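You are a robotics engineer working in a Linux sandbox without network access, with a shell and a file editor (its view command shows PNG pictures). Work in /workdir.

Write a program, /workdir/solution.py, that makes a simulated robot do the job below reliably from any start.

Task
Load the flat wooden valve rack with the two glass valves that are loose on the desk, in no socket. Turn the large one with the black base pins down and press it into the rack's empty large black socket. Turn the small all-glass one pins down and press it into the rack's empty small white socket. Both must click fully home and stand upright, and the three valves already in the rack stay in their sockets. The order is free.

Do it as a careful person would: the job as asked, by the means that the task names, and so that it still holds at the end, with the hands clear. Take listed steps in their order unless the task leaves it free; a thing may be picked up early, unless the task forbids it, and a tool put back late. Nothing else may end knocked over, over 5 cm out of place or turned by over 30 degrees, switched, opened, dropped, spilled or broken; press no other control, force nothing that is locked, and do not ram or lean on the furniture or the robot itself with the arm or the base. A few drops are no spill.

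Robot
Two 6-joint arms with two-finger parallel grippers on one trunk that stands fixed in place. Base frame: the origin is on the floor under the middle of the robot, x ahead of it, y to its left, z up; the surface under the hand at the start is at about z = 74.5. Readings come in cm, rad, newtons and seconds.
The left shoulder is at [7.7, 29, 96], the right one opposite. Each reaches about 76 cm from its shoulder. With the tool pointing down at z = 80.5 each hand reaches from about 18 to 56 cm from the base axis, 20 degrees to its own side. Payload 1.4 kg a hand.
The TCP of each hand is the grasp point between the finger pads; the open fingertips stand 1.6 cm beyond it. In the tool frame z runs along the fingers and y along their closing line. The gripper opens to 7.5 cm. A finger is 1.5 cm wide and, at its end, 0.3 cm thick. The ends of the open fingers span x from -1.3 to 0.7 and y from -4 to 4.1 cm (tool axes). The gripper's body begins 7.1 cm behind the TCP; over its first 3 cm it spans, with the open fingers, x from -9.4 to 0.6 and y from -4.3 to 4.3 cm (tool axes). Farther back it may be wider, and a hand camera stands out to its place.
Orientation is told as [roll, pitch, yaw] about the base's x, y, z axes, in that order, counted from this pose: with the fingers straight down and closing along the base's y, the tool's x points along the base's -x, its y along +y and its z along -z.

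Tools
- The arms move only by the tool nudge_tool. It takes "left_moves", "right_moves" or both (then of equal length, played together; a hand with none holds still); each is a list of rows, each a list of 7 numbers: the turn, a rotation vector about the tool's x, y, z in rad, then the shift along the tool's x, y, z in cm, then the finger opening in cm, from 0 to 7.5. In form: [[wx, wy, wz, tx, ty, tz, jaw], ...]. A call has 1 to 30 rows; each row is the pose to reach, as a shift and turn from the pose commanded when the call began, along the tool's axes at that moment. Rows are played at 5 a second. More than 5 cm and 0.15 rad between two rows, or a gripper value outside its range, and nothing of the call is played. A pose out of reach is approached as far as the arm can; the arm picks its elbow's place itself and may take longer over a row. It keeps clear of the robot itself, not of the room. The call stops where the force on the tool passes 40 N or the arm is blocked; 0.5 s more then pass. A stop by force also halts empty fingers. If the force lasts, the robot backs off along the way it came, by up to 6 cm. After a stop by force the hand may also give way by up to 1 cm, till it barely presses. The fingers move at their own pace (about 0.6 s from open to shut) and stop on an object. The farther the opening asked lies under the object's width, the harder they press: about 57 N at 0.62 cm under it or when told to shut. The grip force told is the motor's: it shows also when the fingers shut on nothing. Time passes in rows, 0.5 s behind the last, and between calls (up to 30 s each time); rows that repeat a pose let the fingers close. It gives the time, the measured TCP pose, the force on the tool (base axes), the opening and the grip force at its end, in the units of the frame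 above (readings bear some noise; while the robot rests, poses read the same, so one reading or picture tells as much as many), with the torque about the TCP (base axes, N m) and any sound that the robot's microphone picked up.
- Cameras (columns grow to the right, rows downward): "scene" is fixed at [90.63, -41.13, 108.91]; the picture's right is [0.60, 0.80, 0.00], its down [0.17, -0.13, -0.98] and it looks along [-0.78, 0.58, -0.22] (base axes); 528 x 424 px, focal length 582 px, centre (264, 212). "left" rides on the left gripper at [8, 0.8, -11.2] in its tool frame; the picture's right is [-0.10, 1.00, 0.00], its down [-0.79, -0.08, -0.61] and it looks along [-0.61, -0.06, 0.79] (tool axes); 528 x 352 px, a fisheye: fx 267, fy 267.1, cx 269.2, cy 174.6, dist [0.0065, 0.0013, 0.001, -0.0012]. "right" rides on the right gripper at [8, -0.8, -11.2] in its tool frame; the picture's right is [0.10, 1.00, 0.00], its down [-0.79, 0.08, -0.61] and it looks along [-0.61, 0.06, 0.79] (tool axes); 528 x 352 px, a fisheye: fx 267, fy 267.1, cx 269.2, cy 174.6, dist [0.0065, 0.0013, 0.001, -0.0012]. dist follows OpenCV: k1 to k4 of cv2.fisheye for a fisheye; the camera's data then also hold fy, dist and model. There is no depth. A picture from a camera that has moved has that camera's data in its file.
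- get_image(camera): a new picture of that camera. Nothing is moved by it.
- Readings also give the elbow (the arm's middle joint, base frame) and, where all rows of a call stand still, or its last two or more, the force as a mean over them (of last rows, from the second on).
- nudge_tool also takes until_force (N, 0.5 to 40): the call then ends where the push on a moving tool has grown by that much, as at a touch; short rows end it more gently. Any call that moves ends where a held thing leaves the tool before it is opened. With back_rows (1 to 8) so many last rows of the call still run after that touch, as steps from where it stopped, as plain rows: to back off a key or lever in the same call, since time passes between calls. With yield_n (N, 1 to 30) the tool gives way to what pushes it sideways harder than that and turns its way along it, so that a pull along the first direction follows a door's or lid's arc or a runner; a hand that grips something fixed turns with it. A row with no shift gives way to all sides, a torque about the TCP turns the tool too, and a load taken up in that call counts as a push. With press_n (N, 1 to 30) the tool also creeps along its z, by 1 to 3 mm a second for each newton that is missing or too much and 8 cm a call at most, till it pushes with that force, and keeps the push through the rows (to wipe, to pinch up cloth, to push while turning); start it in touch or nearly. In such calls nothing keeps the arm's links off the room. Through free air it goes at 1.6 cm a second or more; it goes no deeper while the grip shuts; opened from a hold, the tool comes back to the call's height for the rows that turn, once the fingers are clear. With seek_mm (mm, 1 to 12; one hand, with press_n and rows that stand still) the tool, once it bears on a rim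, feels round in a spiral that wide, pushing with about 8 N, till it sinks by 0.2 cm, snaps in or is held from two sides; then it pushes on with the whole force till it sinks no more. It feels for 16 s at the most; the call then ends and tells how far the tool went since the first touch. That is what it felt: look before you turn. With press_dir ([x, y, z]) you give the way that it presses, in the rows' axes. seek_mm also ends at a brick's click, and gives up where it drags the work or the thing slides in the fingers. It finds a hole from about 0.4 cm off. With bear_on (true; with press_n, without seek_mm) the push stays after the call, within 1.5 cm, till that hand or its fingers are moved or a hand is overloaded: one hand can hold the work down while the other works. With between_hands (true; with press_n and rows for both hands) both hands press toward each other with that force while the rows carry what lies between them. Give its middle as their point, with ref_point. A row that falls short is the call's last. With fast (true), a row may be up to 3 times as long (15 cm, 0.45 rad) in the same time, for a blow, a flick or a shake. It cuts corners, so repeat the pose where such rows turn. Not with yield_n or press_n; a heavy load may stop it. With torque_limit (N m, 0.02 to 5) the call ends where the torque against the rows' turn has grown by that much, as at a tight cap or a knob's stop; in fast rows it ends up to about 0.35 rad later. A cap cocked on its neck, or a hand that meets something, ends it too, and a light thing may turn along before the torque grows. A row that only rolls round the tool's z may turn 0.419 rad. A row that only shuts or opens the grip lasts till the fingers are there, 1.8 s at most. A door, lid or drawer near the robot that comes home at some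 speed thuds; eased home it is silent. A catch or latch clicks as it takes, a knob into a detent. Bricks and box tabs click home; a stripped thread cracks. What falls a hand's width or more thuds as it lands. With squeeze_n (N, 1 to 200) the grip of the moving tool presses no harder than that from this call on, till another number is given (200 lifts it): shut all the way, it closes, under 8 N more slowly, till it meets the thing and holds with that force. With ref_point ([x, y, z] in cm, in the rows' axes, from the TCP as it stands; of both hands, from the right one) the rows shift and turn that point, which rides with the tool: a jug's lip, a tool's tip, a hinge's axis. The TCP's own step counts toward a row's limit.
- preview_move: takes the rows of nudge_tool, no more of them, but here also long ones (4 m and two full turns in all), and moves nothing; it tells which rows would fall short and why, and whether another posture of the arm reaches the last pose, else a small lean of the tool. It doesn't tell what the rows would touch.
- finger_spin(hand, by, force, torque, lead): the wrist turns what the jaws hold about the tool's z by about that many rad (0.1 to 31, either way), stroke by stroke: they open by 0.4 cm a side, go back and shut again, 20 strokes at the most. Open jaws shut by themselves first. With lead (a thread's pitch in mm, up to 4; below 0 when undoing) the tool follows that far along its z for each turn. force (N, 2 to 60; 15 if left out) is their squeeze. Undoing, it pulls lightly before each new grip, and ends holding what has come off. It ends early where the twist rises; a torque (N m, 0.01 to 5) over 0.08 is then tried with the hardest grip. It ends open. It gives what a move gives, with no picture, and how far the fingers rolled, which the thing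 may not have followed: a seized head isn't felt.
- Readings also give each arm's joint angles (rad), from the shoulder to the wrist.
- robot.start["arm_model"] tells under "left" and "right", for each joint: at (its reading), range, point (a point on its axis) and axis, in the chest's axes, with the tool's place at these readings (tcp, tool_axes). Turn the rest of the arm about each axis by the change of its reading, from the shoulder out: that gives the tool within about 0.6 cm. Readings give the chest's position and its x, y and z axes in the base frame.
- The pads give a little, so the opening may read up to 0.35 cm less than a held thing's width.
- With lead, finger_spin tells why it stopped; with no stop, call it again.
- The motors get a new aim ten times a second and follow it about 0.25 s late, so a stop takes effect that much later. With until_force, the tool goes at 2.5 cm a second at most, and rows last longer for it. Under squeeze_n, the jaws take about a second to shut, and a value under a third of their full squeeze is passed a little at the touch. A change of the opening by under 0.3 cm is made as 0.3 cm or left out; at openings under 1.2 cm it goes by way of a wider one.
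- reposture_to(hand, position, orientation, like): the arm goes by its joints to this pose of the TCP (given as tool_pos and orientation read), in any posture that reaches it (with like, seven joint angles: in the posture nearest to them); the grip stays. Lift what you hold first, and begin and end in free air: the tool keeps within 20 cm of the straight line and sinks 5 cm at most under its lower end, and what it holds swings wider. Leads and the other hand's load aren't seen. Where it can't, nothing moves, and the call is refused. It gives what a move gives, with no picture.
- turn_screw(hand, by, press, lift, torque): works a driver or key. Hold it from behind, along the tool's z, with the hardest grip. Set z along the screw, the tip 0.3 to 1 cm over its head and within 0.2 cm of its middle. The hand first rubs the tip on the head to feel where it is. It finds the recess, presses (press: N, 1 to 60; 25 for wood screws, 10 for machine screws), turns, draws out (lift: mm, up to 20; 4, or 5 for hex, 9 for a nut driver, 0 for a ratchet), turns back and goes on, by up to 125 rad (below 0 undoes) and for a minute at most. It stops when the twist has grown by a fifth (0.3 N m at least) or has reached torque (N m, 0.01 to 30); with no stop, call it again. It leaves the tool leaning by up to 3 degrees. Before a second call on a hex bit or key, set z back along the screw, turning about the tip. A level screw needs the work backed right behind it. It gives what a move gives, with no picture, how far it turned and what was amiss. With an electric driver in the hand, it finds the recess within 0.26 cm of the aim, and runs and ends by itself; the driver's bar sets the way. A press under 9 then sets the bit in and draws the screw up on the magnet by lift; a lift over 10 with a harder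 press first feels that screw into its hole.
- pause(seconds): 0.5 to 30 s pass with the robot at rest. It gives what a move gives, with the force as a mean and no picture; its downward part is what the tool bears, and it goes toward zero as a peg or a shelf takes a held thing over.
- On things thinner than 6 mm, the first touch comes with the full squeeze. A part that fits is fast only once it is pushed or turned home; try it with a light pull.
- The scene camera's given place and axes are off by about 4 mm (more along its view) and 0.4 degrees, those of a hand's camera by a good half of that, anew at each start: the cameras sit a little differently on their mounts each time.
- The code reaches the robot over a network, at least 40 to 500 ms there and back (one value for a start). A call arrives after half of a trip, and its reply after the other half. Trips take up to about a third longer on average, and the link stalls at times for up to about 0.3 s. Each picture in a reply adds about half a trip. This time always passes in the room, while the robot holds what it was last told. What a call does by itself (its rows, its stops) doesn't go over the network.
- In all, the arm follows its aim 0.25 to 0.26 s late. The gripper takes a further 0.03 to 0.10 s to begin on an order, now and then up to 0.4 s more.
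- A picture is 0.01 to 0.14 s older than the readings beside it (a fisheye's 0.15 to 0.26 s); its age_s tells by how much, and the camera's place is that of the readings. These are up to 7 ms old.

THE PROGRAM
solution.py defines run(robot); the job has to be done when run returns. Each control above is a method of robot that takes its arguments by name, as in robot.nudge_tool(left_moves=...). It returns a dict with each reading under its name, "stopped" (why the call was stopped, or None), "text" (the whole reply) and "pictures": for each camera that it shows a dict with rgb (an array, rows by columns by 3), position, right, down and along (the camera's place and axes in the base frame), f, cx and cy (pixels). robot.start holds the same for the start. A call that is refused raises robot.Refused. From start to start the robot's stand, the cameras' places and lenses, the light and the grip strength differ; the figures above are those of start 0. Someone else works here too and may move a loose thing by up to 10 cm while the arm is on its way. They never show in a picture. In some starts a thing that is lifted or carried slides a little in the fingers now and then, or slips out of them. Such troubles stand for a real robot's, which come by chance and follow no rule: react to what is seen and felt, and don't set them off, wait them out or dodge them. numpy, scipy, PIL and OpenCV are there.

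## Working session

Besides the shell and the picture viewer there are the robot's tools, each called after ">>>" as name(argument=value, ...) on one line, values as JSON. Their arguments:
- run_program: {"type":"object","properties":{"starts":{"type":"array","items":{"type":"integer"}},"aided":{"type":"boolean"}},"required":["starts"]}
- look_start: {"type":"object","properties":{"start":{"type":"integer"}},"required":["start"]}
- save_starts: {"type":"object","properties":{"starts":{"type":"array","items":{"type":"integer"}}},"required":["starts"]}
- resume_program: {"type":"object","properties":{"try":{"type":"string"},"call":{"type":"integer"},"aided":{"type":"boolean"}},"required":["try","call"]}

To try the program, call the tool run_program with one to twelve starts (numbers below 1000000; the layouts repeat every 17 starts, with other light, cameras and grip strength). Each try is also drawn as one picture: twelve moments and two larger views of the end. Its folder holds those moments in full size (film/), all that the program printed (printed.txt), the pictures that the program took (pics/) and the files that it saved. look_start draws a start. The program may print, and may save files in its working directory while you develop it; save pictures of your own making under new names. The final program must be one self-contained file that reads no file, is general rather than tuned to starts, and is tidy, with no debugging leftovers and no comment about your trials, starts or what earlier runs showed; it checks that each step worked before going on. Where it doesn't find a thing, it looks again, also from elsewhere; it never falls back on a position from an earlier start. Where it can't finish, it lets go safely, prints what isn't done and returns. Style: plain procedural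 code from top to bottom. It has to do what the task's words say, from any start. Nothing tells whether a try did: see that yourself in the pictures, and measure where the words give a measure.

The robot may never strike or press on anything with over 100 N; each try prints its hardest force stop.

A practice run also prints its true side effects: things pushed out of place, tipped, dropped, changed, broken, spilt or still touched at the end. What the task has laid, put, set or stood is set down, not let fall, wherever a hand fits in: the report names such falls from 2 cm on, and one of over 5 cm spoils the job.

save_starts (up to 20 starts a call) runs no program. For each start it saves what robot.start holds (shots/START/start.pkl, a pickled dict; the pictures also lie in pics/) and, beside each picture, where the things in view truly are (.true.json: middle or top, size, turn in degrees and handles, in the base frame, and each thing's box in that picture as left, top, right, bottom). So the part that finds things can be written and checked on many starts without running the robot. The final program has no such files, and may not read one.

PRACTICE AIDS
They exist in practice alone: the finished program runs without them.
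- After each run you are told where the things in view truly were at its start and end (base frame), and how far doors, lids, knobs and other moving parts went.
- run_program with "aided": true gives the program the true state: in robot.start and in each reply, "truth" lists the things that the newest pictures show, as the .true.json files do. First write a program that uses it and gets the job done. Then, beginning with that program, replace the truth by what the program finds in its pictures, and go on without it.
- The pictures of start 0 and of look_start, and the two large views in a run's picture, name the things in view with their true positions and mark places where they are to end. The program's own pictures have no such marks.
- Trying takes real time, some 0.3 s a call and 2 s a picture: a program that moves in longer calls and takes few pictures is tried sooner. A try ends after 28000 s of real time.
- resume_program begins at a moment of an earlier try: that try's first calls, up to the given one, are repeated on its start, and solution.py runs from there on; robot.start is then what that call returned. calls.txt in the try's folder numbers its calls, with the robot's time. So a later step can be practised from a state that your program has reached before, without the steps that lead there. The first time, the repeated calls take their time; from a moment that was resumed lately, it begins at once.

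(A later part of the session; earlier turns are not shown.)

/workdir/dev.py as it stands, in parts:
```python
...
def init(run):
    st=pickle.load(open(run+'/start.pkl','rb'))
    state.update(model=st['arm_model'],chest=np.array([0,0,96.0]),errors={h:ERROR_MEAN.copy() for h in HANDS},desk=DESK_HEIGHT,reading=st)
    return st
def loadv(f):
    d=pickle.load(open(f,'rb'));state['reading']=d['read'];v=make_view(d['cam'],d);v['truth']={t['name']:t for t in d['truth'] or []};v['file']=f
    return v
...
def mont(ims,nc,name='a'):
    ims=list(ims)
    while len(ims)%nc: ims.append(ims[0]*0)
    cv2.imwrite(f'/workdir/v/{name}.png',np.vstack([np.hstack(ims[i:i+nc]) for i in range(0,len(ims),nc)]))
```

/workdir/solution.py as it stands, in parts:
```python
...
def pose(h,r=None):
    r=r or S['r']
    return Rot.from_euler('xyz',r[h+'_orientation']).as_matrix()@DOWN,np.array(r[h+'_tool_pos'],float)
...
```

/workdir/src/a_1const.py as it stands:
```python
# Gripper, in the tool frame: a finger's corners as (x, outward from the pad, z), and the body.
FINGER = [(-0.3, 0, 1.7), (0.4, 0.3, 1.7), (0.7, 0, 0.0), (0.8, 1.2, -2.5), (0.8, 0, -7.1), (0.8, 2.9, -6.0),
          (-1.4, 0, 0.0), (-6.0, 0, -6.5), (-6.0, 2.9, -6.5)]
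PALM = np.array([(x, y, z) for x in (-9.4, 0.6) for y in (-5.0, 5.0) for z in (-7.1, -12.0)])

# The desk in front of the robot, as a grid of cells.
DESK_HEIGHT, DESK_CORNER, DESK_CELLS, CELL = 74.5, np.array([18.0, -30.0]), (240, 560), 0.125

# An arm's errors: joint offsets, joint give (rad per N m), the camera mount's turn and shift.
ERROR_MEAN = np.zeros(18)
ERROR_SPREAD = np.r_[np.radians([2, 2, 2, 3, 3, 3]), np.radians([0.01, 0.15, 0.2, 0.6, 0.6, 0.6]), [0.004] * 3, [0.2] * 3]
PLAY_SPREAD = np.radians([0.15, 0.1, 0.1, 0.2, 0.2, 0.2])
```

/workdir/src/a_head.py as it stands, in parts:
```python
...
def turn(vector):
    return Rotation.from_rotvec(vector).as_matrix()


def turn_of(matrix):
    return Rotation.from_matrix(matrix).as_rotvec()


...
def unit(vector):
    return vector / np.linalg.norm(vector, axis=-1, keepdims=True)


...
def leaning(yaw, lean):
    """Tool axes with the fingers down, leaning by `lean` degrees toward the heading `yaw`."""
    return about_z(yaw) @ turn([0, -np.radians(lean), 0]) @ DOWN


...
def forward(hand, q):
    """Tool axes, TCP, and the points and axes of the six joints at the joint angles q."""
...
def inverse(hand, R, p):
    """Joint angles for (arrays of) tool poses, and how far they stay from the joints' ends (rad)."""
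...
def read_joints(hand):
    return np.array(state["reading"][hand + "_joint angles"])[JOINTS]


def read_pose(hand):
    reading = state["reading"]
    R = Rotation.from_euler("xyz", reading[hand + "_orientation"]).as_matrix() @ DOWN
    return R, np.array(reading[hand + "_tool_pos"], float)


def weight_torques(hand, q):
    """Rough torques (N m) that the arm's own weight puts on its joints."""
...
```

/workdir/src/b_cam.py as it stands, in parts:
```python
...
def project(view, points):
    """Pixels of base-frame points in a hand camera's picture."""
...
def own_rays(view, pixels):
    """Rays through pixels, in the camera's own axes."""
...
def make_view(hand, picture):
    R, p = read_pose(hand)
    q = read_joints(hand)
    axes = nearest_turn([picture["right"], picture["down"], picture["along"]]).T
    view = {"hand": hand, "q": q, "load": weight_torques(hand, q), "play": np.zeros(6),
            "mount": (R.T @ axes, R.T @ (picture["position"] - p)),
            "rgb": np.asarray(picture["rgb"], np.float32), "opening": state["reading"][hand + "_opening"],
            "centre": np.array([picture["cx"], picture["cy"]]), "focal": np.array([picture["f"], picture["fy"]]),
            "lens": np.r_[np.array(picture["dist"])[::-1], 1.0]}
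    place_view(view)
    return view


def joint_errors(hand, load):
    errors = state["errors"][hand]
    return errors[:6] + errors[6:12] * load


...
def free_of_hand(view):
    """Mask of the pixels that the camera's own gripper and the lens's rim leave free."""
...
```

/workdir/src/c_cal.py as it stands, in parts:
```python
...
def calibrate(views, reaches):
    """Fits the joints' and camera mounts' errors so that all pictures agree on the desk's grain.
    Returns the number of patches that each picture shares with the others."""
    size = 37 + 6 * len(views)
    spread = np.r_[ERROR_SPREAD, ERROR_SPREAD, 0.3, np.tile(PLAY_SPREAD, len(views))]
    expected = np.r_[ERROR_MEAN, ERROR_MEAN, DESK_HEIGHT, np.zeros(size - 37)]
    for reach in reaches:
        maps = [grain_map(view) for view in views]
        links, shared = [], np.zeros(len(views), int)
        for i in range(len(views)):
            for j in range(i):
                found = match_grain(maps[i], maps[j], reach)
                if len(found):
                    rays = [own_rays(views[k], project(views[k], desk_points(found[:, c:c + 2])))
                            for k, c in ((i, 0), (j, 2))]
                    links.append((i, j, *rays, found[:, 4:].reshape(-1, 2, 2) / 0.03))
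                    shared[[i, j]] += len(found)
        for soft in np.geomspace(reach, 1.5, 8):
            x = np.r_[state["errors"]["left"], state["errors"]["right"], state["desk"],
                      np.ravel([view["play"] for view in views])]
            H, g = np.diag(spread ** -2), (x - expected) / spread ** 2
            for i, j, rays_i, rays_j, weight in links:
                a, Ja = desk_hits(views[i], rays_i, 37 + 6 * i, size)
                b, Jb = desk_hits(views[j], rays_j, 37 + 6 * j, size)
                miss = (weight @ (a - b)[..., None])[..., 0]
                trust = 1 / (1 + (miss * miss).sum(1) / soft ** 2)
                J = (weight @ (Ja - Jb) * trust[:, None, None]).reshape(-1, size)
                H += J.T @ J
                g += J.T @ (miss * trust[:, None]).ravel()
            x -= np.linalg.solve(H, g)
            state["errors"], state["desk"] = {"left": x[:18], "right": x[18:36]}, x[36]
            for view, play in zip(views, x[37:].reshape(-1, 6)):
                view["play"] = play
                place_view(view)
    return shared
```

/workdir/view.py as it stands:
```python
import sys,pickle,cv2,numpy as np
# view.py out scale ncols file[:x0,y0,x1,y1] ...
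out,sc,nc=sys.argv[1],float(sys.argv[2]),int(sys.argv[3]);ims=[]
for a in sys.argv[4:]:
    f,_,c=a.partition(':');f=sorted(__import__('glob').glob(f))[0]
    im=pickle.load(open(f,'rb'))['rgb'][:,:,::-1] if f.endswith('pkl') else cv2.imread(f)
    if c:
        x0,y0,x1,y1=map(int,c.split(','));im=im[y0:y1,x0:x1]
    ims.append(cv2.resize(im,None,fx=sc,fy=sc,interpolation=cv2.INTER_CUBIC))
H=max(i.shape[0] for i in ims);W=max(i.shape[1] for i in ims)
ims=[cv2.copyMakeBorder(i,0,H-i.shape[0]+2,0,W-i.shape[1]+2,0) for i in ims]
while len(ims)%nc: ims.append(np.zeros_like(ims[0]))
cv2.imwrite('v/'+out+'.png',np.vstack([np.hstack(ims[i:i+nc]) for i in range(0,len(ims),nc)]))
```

View /workdir/v/a.png

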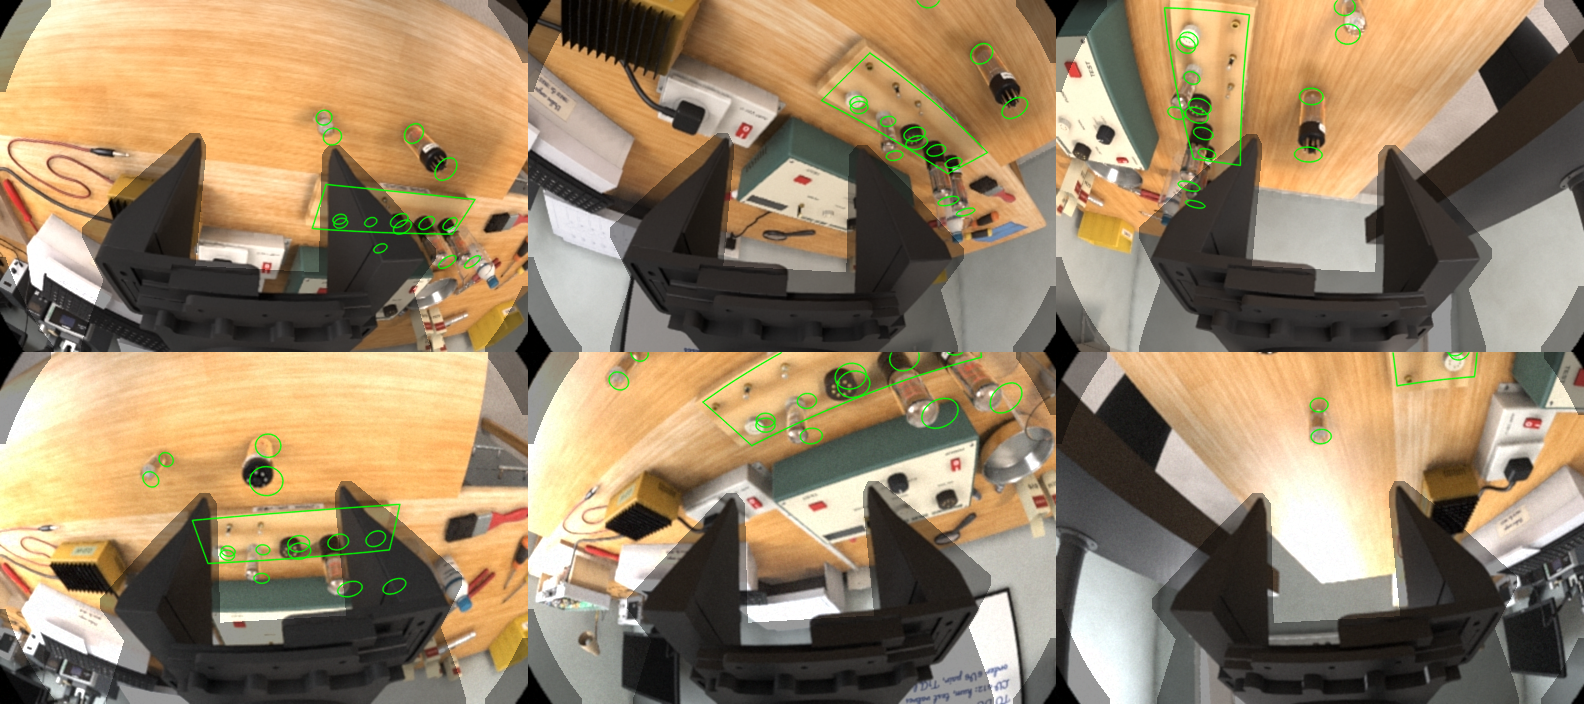

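```bash
cd /workdir; cat > src/d_move.py <<'E'
# ---------------------------------------------------------------- moving

def true_pose(hand):
    q = read_joints(hand)
    return forward(hand, q + joint_errors(hand, weight_torques(hand, q)))[:2]


def as_read(hand, R, p):
    """The joint readings at which the tool truly has the given pose."""
    q = inverse(hand, R, p)[0]
    return q - joint_errors(hand, weight_torques(hand, q))


def play(hand, rows, **options):
    """Plays rows of (turn, shift) in the tool's axes and keeps the reply as the newest reading."""
    moves = [[float(v) for v in (*w, *t, state["jaw"][hand])] for w, t in rows]
    state["reading"] = state["robot"].nudge_tool(**{hand + "_moves": moves}, **options)
    trace(hand, options)
    return state["reading"]


def hold_still(count):
    return [(np.zeros(3), np.zeros(3))] * count


def set_jaw(hand, opening, **options):
    state["jaw"][hand] = opening
    return play(hand, hold_still(3), **options)


def follow(hand, path, step, **options):
    """Follows a function from [0, 1] to tool poses in rows of at most `step` cm. False if it was stopped."""
    shares = np.linspace(0, 1, 41)
    poses = [path(s) for s in shares]
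    effort = [max(np.linalg.norm(b[1] - a[1]) / step, np.linalg.norm(turn_of(a[0].T @ b[0])) / min(0.13, 0.06 * step))
              for a, b in zip(poses, poses[1:])]
    spent = np.r_[0, np.cumsum(effort) + 1e-9 * np.arange(1, 41)]
    poses = [path(s) for s in np.interp(np.linspace(0, spent[-1], int(spent[-1]) + 2), spent, shares)]
    for first in range(0, len(poses) - 1, 22):
        R, p = poses[first]
        rows = [(turn_of(R.T @ Rk), R.T @ (pk - p)) for Rk, pk in poses[first + 1:first + 23]]
        if play(hand, rows + rows[-1:], **options)["stopped"]:
            return False
    return True


def pose_error(hand, R, p):
    now = true_pose(hand)
    return np.linalg.norm(now[1] - p), np.degrees(np.linalg.norm(turn_of(now[0].T @ R)))


def move(hand, R, p, step=2.0, within=None, **options):
    """Moves the tool in a straight line; with `within` (cm), corrects until it is that near."""
    for _ in range(8 if within else 1):
        R0, p0 = forward(hand, read_joints(hand))[:2]
        R1, p1 = forward(hand, as_read(hand, R, p))[:2]
        w = turn_of(R0.T @ R1)
        if not follow(hand, lambda s: (R0 @ turn(s * w), p0 + s * (p1 - p0)), step, **options):
            return False
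        distance, angle = pose_error(hand, R, p)
        if not within or (distance < within and angle < 8 * within):
            break
    return True


def travel(hand, R, p, step=3.5):
    """Moves the tool through free air by its joints, never lower than the ends of the way."""
    q0, q1 = read_joints(hand), as_read(hand, R, p)
    low = [(HAND_POINTS @ Rk.T + pk)[:, 2].min() for Rk, pk in (forward(hand, q)[:2] for q in (q0, q1))]

    def path(s):
        Rk, pk = forward(hand, q0 + s * (q1 - q0))[:2]
        return Rk, pk + UP * max(0, low[0] + s * (low[1] - low[0]) - (HAND_POINTS @ Rk.T + pk)[:, 2].min())

    return follow(hand, path, step)


def look(hand):
    view = make_view(hand, state["robot"].get_image(camera=hand)["pictures"][hand])
    return view


def park(hand):
    travel(hand, leaning(0, 10), np.array([30.0, 36.0 if hand == "left" else -36.0, 100.0]))


def survey():
    """Takes pictures of the desk and the rack with both hands from many sides."""
    views = []
    park("left")
    for hand, side in (("right", -1), ("left", 1)):
        for yaw, lean, tip, x, y, z in SURVEY:
            travel(hand, leaning(side * yaw, lean) @ turn([np.radians(side * tip), 0, 0]), np.array([x, side * y + 3, z]))
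            views.append(look(hand))
        park(hand)
    return views


E
cat >> src/a_1const.py <<'E'
HAND_POINTS = np.array([(x, side * (3.75 + out), z) for x, out, z in FINGER for side in (-1, 1)] + list(PALM)
                       + [(x, y, z) for x in (6, 10) for y in (-2.8, 2.8) for z in (-9.2, -13.2)]
                       + [(x, y, -20) for x in (-9, 0) for y in (-5, 5)])

# Survey poses of the left hand (the right one's are mirrored): yaw, lean, sideways tip, x, y, z.
SURVEY = [(0, 0, 0, 34, 10, 95), (-70, 10, 0, 38, 9, 93), (35, 15, 0, 38, 12, 93), (-25, 25, 0, 48, 8, 94),
          (-100, 25, 0, 40, 2, 94), (-20, 15, 30, 40, 4, 95), (-40, 15, -30, 38, 12, 95)]


E
cat > src/x_dbg.py <<'E'
import pickle,os,time
np.set_printoptions(precision=2,suppress=True,linewidth=170)
DBG={'n':0,'calls':0}
def log(*a): print(*a,file=open('log.txt','a'))
def truth(n):
    for t in state['reading'].get('truth') or DBG.get('truth') or []:
        if t['name']==n: return t
def trace(hand,options):
    r=state['reading'];R,p=true_pose(hand);DBG['calls']+=1
    extra=[l for l in r['text'].split('\n') if not l.startswith(('clock','left_','right_','chest','left joints','right joints'))]
    tv=[(t['name'][0],t['centre'],t['yaw'],t['tilt']) for t in r.get('truth') or [] if t['name'] in('power valve','driver valve') and t['name']==DBG.get('watch')]
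    log('#%d %s t=%.1f'%(DBG['calls'],hand[0],r['clock']),p,'F',r[hand+'_wrist_force'],'jaw',r[hand+'_opening'],r[hand+'_gripper_force'],options or '',*tv,r['stopped'] or '',*extra)
def look(hand,tag='v'):
    r=state['robot'].get_image(camera=hand);DBG['n']+=1;DBG['calls']+=1
    d=dict(r['pictures'][hand]);d['read']={k:v for k,v in state['reading'].items() if k not in('pictures','arm_model')};d['truth']=r.get('truth');d['cam']=hand
    d['state']={k:state[k] for k in state if k not in('robot','reading','model','views')}
    pickle.dump(d,open('s%03d_%s_%s.pkl'%(DBG['n'],hand,tag),'wb'))
    log('#%d look'%DBG['calls'],DBG['n'],hand,tag)
    if hand=='scene': return
    v=make_view(hand,d);v['truth']={t['name']:t for t in d['truth'] or []};v['n']=DBG['n']
    return v
def begin(robot):
    st=robot.start
    if 'arm_model' in st: pickle.dump(st,open('start.pkl','wb'))
    state.update(robot=robot,reading=st,model=st.get('arm_model'),chest=np.array([0,0,96.0]),errors={h:ERROR_MEAN.copy() for h in HANDS},desk=DESK_HEIGHT,jaw={h:7.5 for h in HANDS})
E
cat > e4.py <<'E'
def plan_handover(giver,taker,G,T,n=100000):
    # G,T: (R,p) of each tool in the valve's frame
    rng=np.random.default_rng(0)
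    V=Rotation.random(n,random_state=0).as_matrix();p=rng.uniform([30,-10,88],[44,10,102],(n,3))
    sc=np.full(n,0.5)
    for h,(R,t) in((giver,G),(taker,T)):
        for back in(0,5):
            sc=np.minimum(sc,inverse(h,V@R,p+V@(t-back*R[:,2]))[1])
        low=p[:,2]+(V[:,2]@(HAND_POINTS@R.T+t).T).min(1)
        sc=np.minimum(sc,(low-86)*0.2)
    i=(sc-0.01*p[:,2]).argmax();log('handover',p[i],V[i][:,2],sc[i])
    return V[i],p[i]
def flip(name,shift,zg,zt,bg,bt,yg,yt):
    DBG['watch']=name
    c=np.array(DBG['T'][name]['centre'])+shift;c[2]=state['desk']
    G=(leaning(yg,bg),np.array([0,0,zg]));T=(FLIP@leaning(yt,bt),np.array([0,0,zt]))
    R,p=G[0],c+G[1]
    travel('right',R,p+UP*12);move('right',R,p-R[:,2]*5,within=0.3);look('right','pre')
    move('right',R,p,step=1,within=0.15);look('right','at')
    set_jaw('right',0,squeeze_n=30)
    Rn,pn=true_pose('right');G=(Rn,pn-c)
    move('right',R,p+UP*14);look('right','held')
    V,o=plan_handover('right','left',G,T)
    travel('right',V@G[0],o+V@G[1]);move('right',V@G[0],o+V@G[1],within=0.3)
    Rn,pn=true_pose('right');V=Rn@G[0].T;o=pn-V@G[1]
    R,p=V@T[0],o+V@T[1]
    travel('left',R,p-R[:,2]*6-V[:,2]*2);move('left',R,p-R[:,2]*4,within=0.3);look('left','h0');look('right','h0')
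    state['jaw']['left']=5.0
    move('left',R,p,step=1,within=0.1);look('left','h1');look('right','h1');look('scene','h1')
    set_jaw('left',0,squeeze_n=40);look('left','h2');look('right','h2')
    set_jaw('right',5.5)
    Rn,pn=true_pose('right');move('right',Rn,pn-Rn[:,2]*6,step=1.5);look('left','h3');look('right','h3')
    Rn,pn=true_pose('left');return (V.T@Rn,V.T@(pn-o))
def run(robot):
    begin(robot);DBG['T']={t['name']:t for t in robot.start['truth']}
    views=survey();log(calibrate(views,(40,10,6)))
    A=np.zeros((3,3));b=np.zeros(3)
    for v in views:
        t=v['truth'].get('driver valve')
        if t and 'box' in t and t['box'][1]>3:
            d=v['R']@own_rays(v,np.reshape(t['box'],(2,2)).mean(0)-0.5);P=np.eye(3)-np.outer(d,d);A+=P;b+=P@v['c']
    shift=np.linalg.solve(A,b)-DBG['T']['driver valve']['centre'];log('shift',shift,state['desk'])
    T=flip('power valve',shift,7.0,2.5,20,30,30,-30)
    park('right')
    s=np.array(DBG['T']['right octal rack socket']['centre'])+shift+[0,0,0.8]
    o=s+UP*(9.4+6)
    travel('left',FLIP@T[0],o+FLIP@T[1]);look('left','over')
    move('left',FLIP@T[0],o+FLIP@T[1]-UP*5,within=0.2);look('left','over')
    pickle.dump(({k:state[k] for k in('model','errors','desk','jaw')},DBG,T,shift),open('ctx.pkl','wb'))
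    print(os.getcwd(),os.path.exists('/workdir/dev.py'),DBG['calls'])
E
cat > mk.sh <<'E'
cat src/[a-g]_*.py src/x_dbg.py "$@" > solution.py
E
sh mk.sh e4.py
```

```text
(no output)
```

>>> run_program(starts=[0], aided=true)

```text
start 0: the program crashed; ended at 60 s after 31 calls; force stops 0; side effects: none; picture: runs/006_start0/film.png
truly, at the start (base frame, cm): right octal rack socket middle [53.0, 5.0, 77.5], turned -90.0 degrees; right noval rack socket middle [53.5, -6.0, 77.1], turned -90.0 degrees; power valve middle [38.0, 2.0, 79.2], turned -90.0 degrees; driver valve middle [38.0, -12.0, 77.3], turned -90.0 degrees; spare rectifier valve middle [53.0, 11.0, 81.5], turned -90.0 degrees; spare power valve middle [53.0, 17.0, 81.7], turned -90.0 degrees; glass fuse middle [48.7, 1.0, 77.9], turned -90.0 degrees; blackened fuse middle [48.7, -3.5, 77.9], turned -90.0 degrees; valve rack middle [51.5, 5.0, 75.6], turned -90.0 degrees; spare preamp valve middle [53.5, -0.5, 79.8], turned -90.0 degrees; glass beaker middle [58.0, 25.5, 80.0], turned -90.0 degrees; valve type knob middle [66.1, 7.0, 82.9], turned to -0.0 degrees (shut -50.0, open 100.0); dummy load middle [55.7, -34.0, 78.1], turned -90.0 degrees; lid middle [62.5, 36.0, 85.3], turned -80.0 degrees; speaker plug middle [47.8, -42.0, 75.2], turned -177.0 degrees; amplifier plug middle [65.5, -22.8, 79.3], turned -90.0 degrees
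truly, at the end (base frame, cm): right octal rack socket middle [53.0, 5.0, 77.5], turned -90.0 degrees; right noval rack socket middle [53.5, -6.0, 77.1], turned -90.0 degrees; speaker plug middle [47.8, -42.0, 75.2], turned -177.0 degrees; dummy load middle [55.7, -34.0, 78.1], turned -90.0 degrees; paint brush middle [52.0, 44.0, 75.3], turned -82.0 degrees; driver valve middle [38.0, -12.0, 77.3], turned -90.0 degrees; spare power valve middle [53.0, 17.0, 81.7], turned -90.0 degrees; lid middle [62.5, 36.0, 85.3], turned -80.0 degrees; glass beaker middle [58.0, 25.5, 80.0], turned -90.0 degrees; spare rectifier valve middle [53.0, 11.0, 81.5], turned -90.0 degrees; alcohol bottle middle [62.5, 36.0, 80.1], turned -80.0 degrees; speaker lead middle [52.4, -56.5, 74.8]; power valve middle [38.0, 2.0, 79.2], turned -90.0 degrees; amplifier plug middle [65.5, -22.8, 79.3], turned -90.0 degrees; blackened fuse middle [48.7, -3.5, 77.9], turned -90.0 degrees; amplifier cord middle [61.1, -57.8, 76.8]
truly, parts that move: valve type knob turns from -50 (shut) to 100 (open) degrees: -0 at the start, -0 to -0 on the way, -0 at the end; test button slides from 0 (shut) to 2 (open) mm: -0 at the start, -0 to -0 on the way, -0 at the end; bench outlet switch turns from -12 (shut) to 12 (open) degrees: -12 at the start, -12 to -12 on the way, -12 at the end; valve tester switch turns from -12 (shut) to 12 (open) degrees: -12 at the start, -12 to -12 on the way, -12 at the end
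Traceback (most recent call last):
  File "solution.py", line 464, in run
    shift=np.linalg.solve(A,b)-DBG['T']['driver valve']['centre'];log('shift',shift,state['desk'])
          ~~~~~~~~~~~~~~~^^^^^
numpy.linalg.LinAlgError: Singular matrix
```

```bash
cd /workdir; sed -i 's/ERROR_SPREAD, ERROR_SPREAD, 0.3,/ERROR_SPREAD, ERROR_SPREAD, 0.15,/' src/c_cal.py; cat > c2.py <<'E'
from dev import *
def sample(v,P):
    uv=project(v,P).astype(np.float32)
    return cv2.remap(v['rgb'],uv,None,cv2.INTER_CUBIC),cv2.remap(free_of_hand(v),uv,None,cv2.INTER_NEAREST)
rows=[]
for run in sys.argv[1:]:
    init(run);V=[loadv(f) for f in sorted(glob.glob(run+'/s*_sv.pkl'))];calibrate(V,(40,10,6));print(state['desk'])
    T={}
    for v in V: T.update(v['truth'])
    g=np.stack(np.meshgrid(np.linspace(3,-3,241),np.linspace(3,-3,241),[0],indexing='ij'),-1)[:,:,0]
    for n,z in(('right octal rack socket',3.8),('right noval rack socket',3.1),('power valve',9.1),('power valve',8.0),('driver valve',5.5),('driver valve',4.9)):
        c=np.array(T[n]['centre']);c[2]=state['desk']+z
        S=[sample(v,c+g) for v in V];w=[(unit(v['c']-c)[2]>0.6)/np.linalg.norm(v['c']-c)**2*m[100:140,100:140].all() for v,(im,m) in zip(V,S)]
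        im=sum(wi*s[0] for wi,s in zip(w,S))/sum(w);rows.append(im[:,:,::-1].clip(0,255).astype(np.uint8));print(n,np.count_nonzero(w))
mont(rows,6)
E
python3 c2.py runs/005_start0 runs/005_start7
```

```text
74.57416120487667
right octal rack socket 6
right noval rack socket 10
power valve 14
power valve 14
driver valve 6
driver valve 7
74.57180119248116
right octal rack socket 5
right noval rack socket 7
power valve 6
power valve 6
driver valve 12
driver valve 12
```

View /workdir/v/a.png

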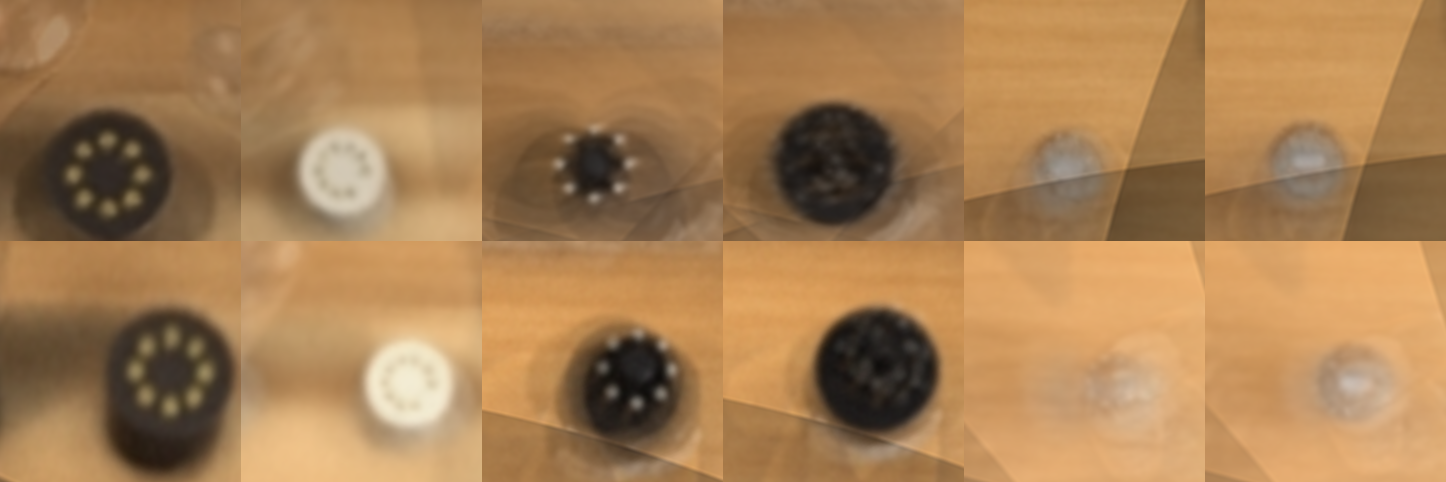

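```bash
cd /workdir; cat > src/a_2const.py <<'E'
# The two kinds of valve and their sockets (cm). Lengths run along the valve from its glass top.
LARGE = {"name": "large valve", "radius": 1.5, "body": 8.05, "length": 9.4, "pin_end": 9.15,
         "ring": 0.87, "pins": np.arange(0, 360, 45.0), "socket_radius": 1.62, "socket_top": 3.8, "dark": True}
SMALL = {"name": "small valve", "radius": 1.05, "body": 4.95, "length": 5.6, "pin_end": 5.6,
         "ring": 0.595, "pins": np.arange(36, 360, 36.0), "socket_radius": 1.1, "socket_top": 3.1, "dark": False}


E
cat > src/e_sock.py <<'E'
# ---------------------------------------------------------------- finding the sockets

def sample(image, pixels):
    """An image's values at arrays of pixels."""
    flat = np.asarray(pixels, np.float32).reshape(-1, 2)
    padded = np.resize(flat, (len(flat) // 1000 + 1, 1000, 2))
    values = cv2.remap(image, padded, None, cv2.INTER_LINEAR, borderMode=cv2.BORDER_CONSTANT)
    return values.reshape((-1,) + image.shape[2:])[:len(flat)].reshape(pixels.shape[:-1] + image.shape[2:])


def best_of(score, start, spread, rounds=14, count=300):
    """Climbs a score that takes many candidates at once, by sampling ever nearer round the best ones."""
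    random = np.random.default_rng(0)
    best, shape = np.array(start, float), np.diag(spread)
    middle = best
    for _ in range(rounds):
        candidates = np.vstack([best, middle, middle + random.normal(size=(count, len(best))) @ shape])
        scores = score(candidates)
        elite = candidates[np.argsort(-scores)[:count // 8]]
        best, middle = elite[0], elite.mean(0)
        shape = np.linalg.cholesky(0.3 * shape.T @ shape + np.cov(elite.T)).T
    return best, scores.max()


def circle(radius, degrees):
    angles = np.radians(degrees)
    return np.stack([radius * np.cos(angles), radius * np.sin(angles), 0 * angles * radius], -1)


def seen_from_above(views, points):
    """The pictures laid onto level points and averaged."""
    total, weights = 0, 1e-9
    for view in views:
        pixels, offset = project(view, points), view["c"] - points
        weight = sample(free_of_hand(view).astype(np.float32), pixels) * unit(offset)[..., 2] ** 4 / (offset ** 2).sum(-1)
        total, weights = total + sample(view["rgb"], pixels) * weight[..., None], weights + weight
    return (total / weights[..., None]).astype(np.float32)


def socket_score(kind, views, poses):
    """How well a ring of brass contacts shows at each of the poses (x, y, z, heading)."""
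    pitch = kind["pins"][1] - kind["pins"][0]
    angles = poses[:, 3:] + kind["pins"]
    spots = np.stack([circle(kind["ring"] * scale, angles + shift)
                      for scale, shift in ((1, 0), (1, pitch / 2), (1, -pitch / 2), (0.66, 0), (1.34, 0))])
    total, weights = 0, 1e-9
    for view in views:
        offset = view["c"] - poses[0, :3]
        if sample(free_of_hand(view), project(view, poses[0, :3] + circle(kind["ring"], kind["pins"]))).all():
            channel = view["rgb"][..., :2].mean(2) if kind["dark"] else -view["rgb"][..., 2]
            values = sample(cv2.GaussianBlur(channel, (0, 0), 0.6), project(view, poses[:, None, :3] + spots))
            contrast = values[0] - values[1:].mean(0)
            weight = max(unit(offset)[2], 0) / (offset @ offset)
            total, weights = total + weight * (np.sign(contrast) * np.sqrt(np.abs(contrast))).mean(1), weights + weight
    return np.zeros(len(poses)) + total / weights


def fit_socket(kind, views, start, spread):
    """The socket's top (x, y, z), its heading and its score, near a first guess."""
    pose, score = best_of(lambda poses: socket_score(kind, views, poses), start, spread)
    headings = np.tile(pose, (len(kind["pins"]) + 1, 1))
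    headings[:, 3] += np.r_[0, kind["pins"]]
    pose = headings[socket_score(kind, views, headings).argmax()]
    return pose, score


def find_socket(kind, views):
    """The best empty socket of this kind at the rack's height, or None."""
    cell, height = 0.1, state["desk"] + kind["socket_top"]
    x, y = np.meshgrid(np.arange(35, 63, cell), np.arange(-30, 40, cell), indexing="ij")
    blue = np.log(seen_from_above(views, np.stack([x, y, height + 0 * x], -1)) + 20)
    flat = blue.mean(2) if kind["dark"] else -blue[..., 2]
    r = np.hypot(*(np.indices((45, 45)) - 22)) * cell
    pattern = (r > kind["socket_radius"]) + (0.5 if kind["dark"] else 0.3) * (np.abs(r - kind["ring"]) < 0.15)
    match = cv2.matchTemplate(np.pad(flat, 22, "edge"), (pattern - pattern.mean()).astype(np.float32), cv2.TM_CCORR)
    fits = []
    for _ in range(6):
        i, j = np.unravel_index(match.argmax(), match.shape)
        match[max(i - 15, 0):i + 15, max(j - 15, 0):j + 15] = match.min()
        fits.append(fit_socket(kind, views, [x[i, j], y[i, j], height, 0], [0.15, 0.15, 0.1, 12]))
    pose, score = max(fits, key=lambda fit: fit[1])
    log("socket", pose, [round(f[1], 2) for f in fits])
    return pose if score > 1.0 else None


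E
echo "def log(*a): print(*a)" >> dev.py
cat > c3.py <<'E'
from dev import *
for run in sys.argv[1:]:
    init(run);V=[loadv(f) for f in sorted(glob.glob(run+'/s*_sv.pkl'))];calibrate(V,(40,10,6));print(state['desk'])
    for k in(LARGE,SMALL):
        t=time.time();p=find_socket(k,V);print(time.time()-t)
        print([round(fit_socket(dict(k,ring=k['ring']*s),V,p,[.03,.03,.03,2])[1],2) for s in(.9,.95,1,1.05,1.1)])
E
python3 c3.py runs/005_start0 runs/005_start7
```

```text
74.57416120487667
socket [ 51.69   5.31  78.3  135.58] [np.float64(0.67), np.float64(6.9), np.float64(0.82), np.float64(0.91), np.float64(0.74), np.float64(0.57)]
3.3988137245178223
[np.float64(6.14), np.float64(6.68), np.float64(6.9), np.float64(6.76), np.float64(6.31)]
socket [  52.29   -5.53   77.61 -127.4 ] [np.float64(2.09), np.float64(0.76), np.float64(0.91), np.float64(0.78), np.float64(0.71), np.float64(0.81)]
1.817622423171997
[np.float64(2.08), np.float64(2.18), np.float64(2.14), np.float64(1.96), np.float64(1.57)]
74.57180119248116
socket [52.79 13.73 78.31 -1.58] [np.float64(0.25), np.float64(0.82), np.float64(0.63), np.float64(5.75), np.float64(0.69), np.float64(0.93)]
3.7526347637176514
[np.float64(5.04), np.float64(5.5), np.float64(5.75), np.float64(5.72), np.float64(5.47)]
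socket [  52.95    2.81   77.66 -126.38] [np.float64(2.84), np.float64(0.45), np.float64(1.08), np.float64(0.48), np.float64(0.35), np.float64(0.73)]
1.5377476215362549
[np.float64(2.69), np.float64(2.84), np.float64(2.87), np.float64(2.76), np.float64(2.42)]
```

```bash
cd /workdir; python3 - <<'E'
s=open('src/c_cal.py').read()
s=s.replace("            x -= np.linalg.solve(H, g)\n","            x -= np.linalg.solve(H, g)\n            state['H']=H;state['cost']=(cost,((x-expected)**2/spread**2)[:37].sum(),((x-expected)**2/spread**2)[37:].sum()) #DBG\n")
s=s.replace("            for i, j, rays_i, rays_j, weight in links:\n","            cost=0 #DBG\n            for i, j, rays_i, rays_j, weight in links:\n")
s=s.replace("                H += J.T @ J\n","                cost+=(soft**2*(1-trust)).sum() #DBG\n                H += J.T @ J\n")
open('src/c_cal.py','w').write(s)
s=open('src/e_sock.py').read()
s=s.replace('log("socket", pose, [round(f[1], 2) for f in fits])','log("socket", pose, np.array([f[1] for f in fits])) #DBG')
open('src/e_sock.py','w').write(s)
E
sed -i 's/"ring": 0.595, "pins": np.arange(36/"ring": 0.585, "pins": np.arange(36/' src/a_2const.py
cat > c4.py <<'E'
from dev import *
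import dev
for run in sys.argv[1:]:
  for fs,dc in [(1,0),(1.01,0),(0.99,0),(1,-0.5),(1,np.array([0,3])),(1,np.array([3,0]))]:
    init(run);V=[loadv(f) for f in sorted(glob.glob(run+'/s*_sv.pkl'))]
    for v in V: v['focal']=v['focal']*fs;v['centre']=v['centre']+dc
    n=calibrate(V,(40,10,6));T={}
    for v in V: T.update(v['truth'])
    t=np.array(T['right octal rack socket']['centre']);dev.log=lambda *a:0
    p=find_socket(LARGE,V)
    print(fs,dc,'desk %.2f'%state['desk'],p[:3]-t-[0,0,.8],'cost',np.array(state['cost']),n.sum()//2,state['errors']['left'][15:],state['errors']['right'][15:])
E
python3 c4.py runs/005_start0 runs/005_start7; python3 - <<'E'
from dev import *
init('runs/005_start0')
for f in sorted(glob.glob('runs/005_start0/s*_sv.pkl'))[::2]:
    v=loadv(f);R,p=read_pose(v['hand']);print(v['tool'][1]-p,np.degrees(turn_of(v['tool'][0]@R.T)),v['mount'][1])
E
```

```text
1 0 desk 74.57 [-1.31  0.31 -0.  ] cost [533.77  13.38  26.22] 2480 [ 0.31 -0.08 -0.38] [-0.09 -0.02  0.03]
1.01 0 desk 74.57 [-1.48  0.3  -0.09] cost [577.66  18.86  41.87] 2497 [ 0.39 -0.13 -0.41] [-0.04  0.02  0.01]
0.99 0 desk 74.58 [-1.16  0.32  0.07] cost [575.83  10.78  22.06] 2473 [ 0.22 -0.04 -0.31] [-0.17 -0.04  0.07]
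1 -0.5 desk 74.58 [-1.3   0.36 -0.  ] cost [527.6   13.56  26.19] 2471 [ 0.32 -0.1  -0.38] [-0.08 -0.03  0.05]
1 [0 3] desk 74.59 [-1.46  0.3   0.  ] cost [599.49  19.23  30.16] 2500 [ 0.23 -0.07 -0.36] [-0.15 -0.05  0.05]
1 [3 0] desk 74.58 [-1.32  0.33  0.  ] cost [550.86  16.81  29.  ] 2449 [ 0.3   0.03 -0.35] [-0.12  0.08  0.03]
1 0 desk 74.57 [-0.21 -1.27  0.01] cost [455.09  10.28  19.42] 2512 [-0.03 -0.23  0.06] [ 0.23  0.15 -0.1 ]
1.01 0 desk 74.59 [-0.35 -1.36 -0.03] cost [467.19  14.79  31.37] 2531 [ 0.08 -0.27  0.04] [ 0.3   0.19 -0.13]
[-0.03 -0.03 -0.02] [0.   0.07 0.  ] [  7.94  -0.76 -11.09]
[-0.04 -0.04 -0.01] [-0.12  0.01  0.02] [  7.98  -0.77 -11.14]
[-0.02 -0.02 -0.03] [-0.02  0.11 -0.06] [  7.87  -0.73 -11.12]
[-0.01  0.01 -0.02] [ 0.    0.07 -0.02] [  7.94  -0.74 -11.14]
[ 0.02 -0.02 -0.02] [-0.02 -0.01 -0.06] [  7.89   0.7  -11.17]
[-0.02  0.02 -0.01] [ 0.11  0.05 -0.01] [  7.95   0.68 -11.19]
[-0.01 -0.01 -0.04] [0.01 0.06 0.06] [  7.97   0.66 -11.07]Traceback (most recent call last):
  File "/workdir/c4.py", line 11, in <module>
    print(fs,dc,'desk %.2f'%state['desk'],p[:3]-t-[0,0,.8],'cost',np.array(state['cost']),n.sum()//2,state['errors']['left'][15:],state['errors']['right'][15:])
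                                          ~^^^^
TypeError: 'NoneType' object is not subscriptable
```

```bash
cd /workdir; sed -i 's/"centre": np.array(\[picture\["cx"\], picture\["cy"\]\]),/"centre": np.array([picture["cx"], picture["cy"]]) - 0.5,/' src/b_cam.py; python3 - <<'E'
s=open('e4.py').read()
i=s.index("    A=np.zeros((3,3))");j=s.index("    T=flip(")
s=s[:i]+"""    so=find_socket(LARGE,views);sn=find_socket(SMALL,views)
    shift=so[:3]-DBG['T']['right octal rack socket']['centre']-[0,0,0.8];log('shift',shift,state['desk'])
"""+s[j:]
s=s.replace("flip('power valve',shift,","flip('power valve',shift+[0.2,0,0],")
open('e4.py','w').write(s)
E
sh mk.sh e4.py
```

```text
(no output)
```

>>> run_program(starts=[0], aided=true)

```text
start 0: the program ran to its end; ended at 132 s after 70 calls; force stops 0; side effects: power valve is still touched; picture: runs/007_start0/film.png
truly, at the start (base frame, cm): right octal rack socket middle [53.0, 5.0, 77.5], turned -90.0 degrees; right noval rack socket middle [53.5, -6.0, 77.1], turned -90.0 degrees; power valve middle [38.0, 2.0, 79.2], turned -90.0 degrees; driver valve middle [38.0, -12.0, 77.3], turned -90.0 degrees; spare rectifier valve middle [53.0, 11.0, 81.5], turned -90.0 degrees; spare power valve middle [53.0, 17.0, 81.7], turned -90.0 degrees; glass fuse middle [48.7, 1.0, 77.9], turned -90.0 degrees; blackened fuse middle [48.7, -3.5, 77.9], turned -90.0 degrees; valve rack middle [51.5, 5.0, 75.6], turned -90.0 degrees; spare preamp valve middle [53.5, -0.5, 79.8], turned -90.0 degrees; glass beaker middle [58.0, 25.5, 80.0], turned -90.0 degrees; valve type knob middle [66.1, 7.0, 82.9], turned to -0.0 degrees (shut -50.0, open 100.0); dummy load middle [55.7, -34.0, 78.1],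 turned -90.0 degrees; lid middle [62.5, 36.0, 85.3], turned -80.0 degrees; speaker plug middle [47.8, -42.0, 75.2], turned -177.0 degrees; amplifier plug middle [65.5, -22.8, 79.3], turned -90.0 degrees
truly, at the end (base frame, cm): right octal rack socket middle [53.0, 5.0, 77.5], turned -90.0 degrees; right noval rack socket middle [53.5, -6.0, 77.1], turned -90.0 degrees; power valve middle [52.8, 4.7, 84.2], turned 89.0 degrees; spare rectifier valve middle [53.0, 11.0, 81.5], turned -90.0 degrees; spare preamp valve middle [53.5, -0.5, 79.8], turned -90.0 degrees; glass fuse middle [48.7, 1.0, 77.9], turned -90.0 degrees; valve rack middle [51.5, 5.0, 75.6], turned -90.0 degrees; blackened fuse middle [48.7, -3.5, 77.9], turned -90.0 degrees; spare power valve middle [53.0, 17.0, 81.7], turned -90.0 degrees; valve type knob middle [66.1, 7.0, 82.9], turned to -0.0 degrees (shut -50.0, open 100.0); test button middle [66.7, -4.5, 82.2], slid to -0.0 (shut 0.0, open 0.2); valve tester switch middle [66.4, 15.0, 82.3], turned to -12.0 degrees (shut -12.0, open 12.0); valve tester middle [72.0, 4.5, 78.2], turned -90.0 degrees; glass beaker middle [58.0, 25.5, 80.0], turned -90.0 degrees; driver valve middle [38.0, -12.0, 77.3], turned -90.0 degrees; bench outlet switch middle [65.9, -15.0, 78.4], turned to -12.0 degrees (shut -12.0, open 12.0)
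truly, parts that move: valve type knob turns from -50 (shut) to 100 (open) degrees: -0 at the start, -0 to -0 on the way, -0 at the end; test button slides from 0 (shut) to 2 (open) mm: -0 at the start, -0 to -0 on the way, -0 at the end; bench outlet switch turns from -12 (shut) to 12 (open) degrees: -12 at the start, -12 to -12 on the way, -12 at the end; valve tester switch turns from -12 (shut) to 12 (open) degrees: -12 at the start, -12 to -12 on the way, -12 at the end
/workdir/runs/007_start0 True 70
```

```bash
cd /workdir; R=runs/007_start0; sed -n '31,$p' $R/log.txt | grep -v look | cut -c1-200; python3 view.py a 1 3 $R/s0{18,19,20,21,22,25,26,27,28}*.pkl
```

```text
#31 l t=60.0 [ 30.19  36.23 100.  ] F [3.1, -0.1, 1.9] jaw 7.5 0.0  
[555 344 234 213 318 363 432 587 364 253 185 300 368 458]
socket [ 51.62   5.44  78.34 136.04] [0.28 7.21 0.75 0.69 0.75 0.55]
socket [  52.26   -5.39   77.66 -128.14] [2.36 0.65 0.63 0.72 0.71 0.58]
shift [-1.38  0.44  0.04] 74.59583279565302
#32 r t=73.0 [36.22  2.21 93.97] F [-2.3, -2.8, 0.1] jaw 7.5 0.0  ('p', [38.0, 2.0, 79.2], -90.0, 180) 
#33 r t=75.0 [35.9   1.88 86.92] F [0.7, -0.6, 1.9] jaw 7.5 0.0  ('p', [38.0, 2.0, 79.2], -90.0, 180) 
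#34 r t=76.3 [35.18  1.54 86.  ] F [1.0, 0.6, 1.1] jaw 7.5 0.0  ('p', [38.0, 2.0, 79.2], -90.0, 180) 
#35 r t=77.6 [35.26  1.47 86.01] F [1.1, 0.5, 0.7] jaw 7.5 0.1  ('p', [38.0, 2.0, 79.2], -90.0, 180) 
#36 r t=78.9 [35.35  1.53 86.15] F [0.1, 0.0, -0.2] jaw 7.5 0.1  ('p', [38.0, 2.0, 79.2], -90.0, 180) 
#38 r t=81.6 [36.5   2.48 81.82] F [-4.4, -4.0, 0.4] jaw 7.5 0.0  ('p', [38.0, 2.0, 79.2], -90.0, 180) 
#39 r t=82.9 [36.97  2.65 81.75] F [-2.1, -2.0, 1.3] jaw 7.5 0.1  ('p', [38.0, 2.0, 79.2], -90.0, 180) 
#40 r t=84.2 [36.77  2.39 81.5 ] F [-4.5, -3.2, 0.4] jaw 7.5 0.0  ('p', [38.0, 2.0, 79.2], -90.0, 180) 
#42 r t=88.1 [36.92  2.56 81.48] F [-0.6, -1.4, -0.2] jaw 3.1 26.4 {'squeeze_n': 30} ('p', [37.9, 2.2, 79.2], -90.0, 178) 
#43 r t=90.8 [36.74  2.18 94.43] F [-3.5, -4.0, -3.9] jaw 3.1 26.7  ('p', [37.4, 1.6, 92.3], -90.0, 177) 
handover [ 40.09  -2.79 101.83] [-0.2  -0.98  0.02] 0.356846680308073
#45 r t=95.7 [ 39.1   -9.34 102.4 ] F [0.4, 0.9, -0.9] jaw 3.1 27.0  ('p', [40.8, -7.4, 102.7], 174.0, 93) 
#46 r t=96.9 [ 38.84  -9.65 102.2 ] F [1.5, 1.2, -0.5] jaw 3.1 27.3  ('p', [40.5, -7.7, 102.5], 174.0, 93) 
#47 l t=101.2 [ 38.19   2.19 102.56] F [0.7, 0.1, 1.8] jaw 7.5 0.0  ('p', [40.5, -7.7, 102.5], 174.0, 93) 
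#48 l t=102.8 [ 37.9   -1.4  101.75] F [-2.7, 1.5, 1.8] jaw 7.5 0.0  ('p', [40.5, -7.7, 102.5], 174.0, 93) 
#49 l t=104.1 [ 38.41  -1.58 102.07] F [-2.7, 1.1, 1.3] jaw 7.5 0.0  ('p', [40.5, -7.7, 102.5], 174.0, 93) 
#52 l t=107.2 [ 39.7   -5.28 102.3 ] F [-3.7, 2.8, 1.1] jaw 4.99 0.1  ('p', [40.5, -7.7, 102.5], 174.0, 93) 
#53 l t=108.4 [ 39.71  -5.34 102.12] F [-1.4, 1.7, 1.4] jaw 4.99 0.0  ('p', [40.5, -7.7, 102.4], 174.0, 93) 
#54 l t=109.7 [ 39.67  -5.41 102.03] F [-1.2, 0.6, 2.1] jaw 4.99 0.1  ('p', [40.5, -7.7, 102.4], 174.0, 93) 
#58 l t=113.6 [ 39.63  -5.47 102.15] F [0.3, 0.6, 0.9] jaw 3.0 34.4 {'squeeze_n': 40} ('p', [40.5, -7.7, 102.3], 174.0, 93) 
#61 r t=116.5 [ 38.77  -9.72 102.11] F [0.8, 0.3, 0.0] jaw 5.5 0.0  ('p', [40.5, -7.7, 102.3], 174.0, 93) 
#62 r t=118.6 [ 35.68 -14.89 102.24] F [3.9, 0.6, -1.1] jaw 5.5 0.1  ('p', [40.5, -7.7, 102.3], 174.0, 93) 
#65 r t=123.9 [ 30.   -35.85  99.89] F [2.2, 0.6, -1.1] jaw 5.5 0.2  ('p', [40.5, -7.7, 102.2], 173.0, 93) 
#66 l t=127.8 [51.25  5.35 90.93] F [-4.0, 2.0, 0.5] jaw 2.98 34.1  ('p', [52.2, 4.6, 89.2], 89.0, 2) 
#68 l t=130.0 [51.81  5.27 86.55] F [0.2, 0.3, 1.2] jaw 2.98 33.4  ('p', [52.9, 4.5, 84.8], 89.0, 2) 
#69 l t=131.5 [51.77  5.37 86.03] F [-1.2, -0.8, 1.0] jaw 2.98 33.2  ('p', [52.8, 4.6, 84.2], 89.0, 2) 
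```

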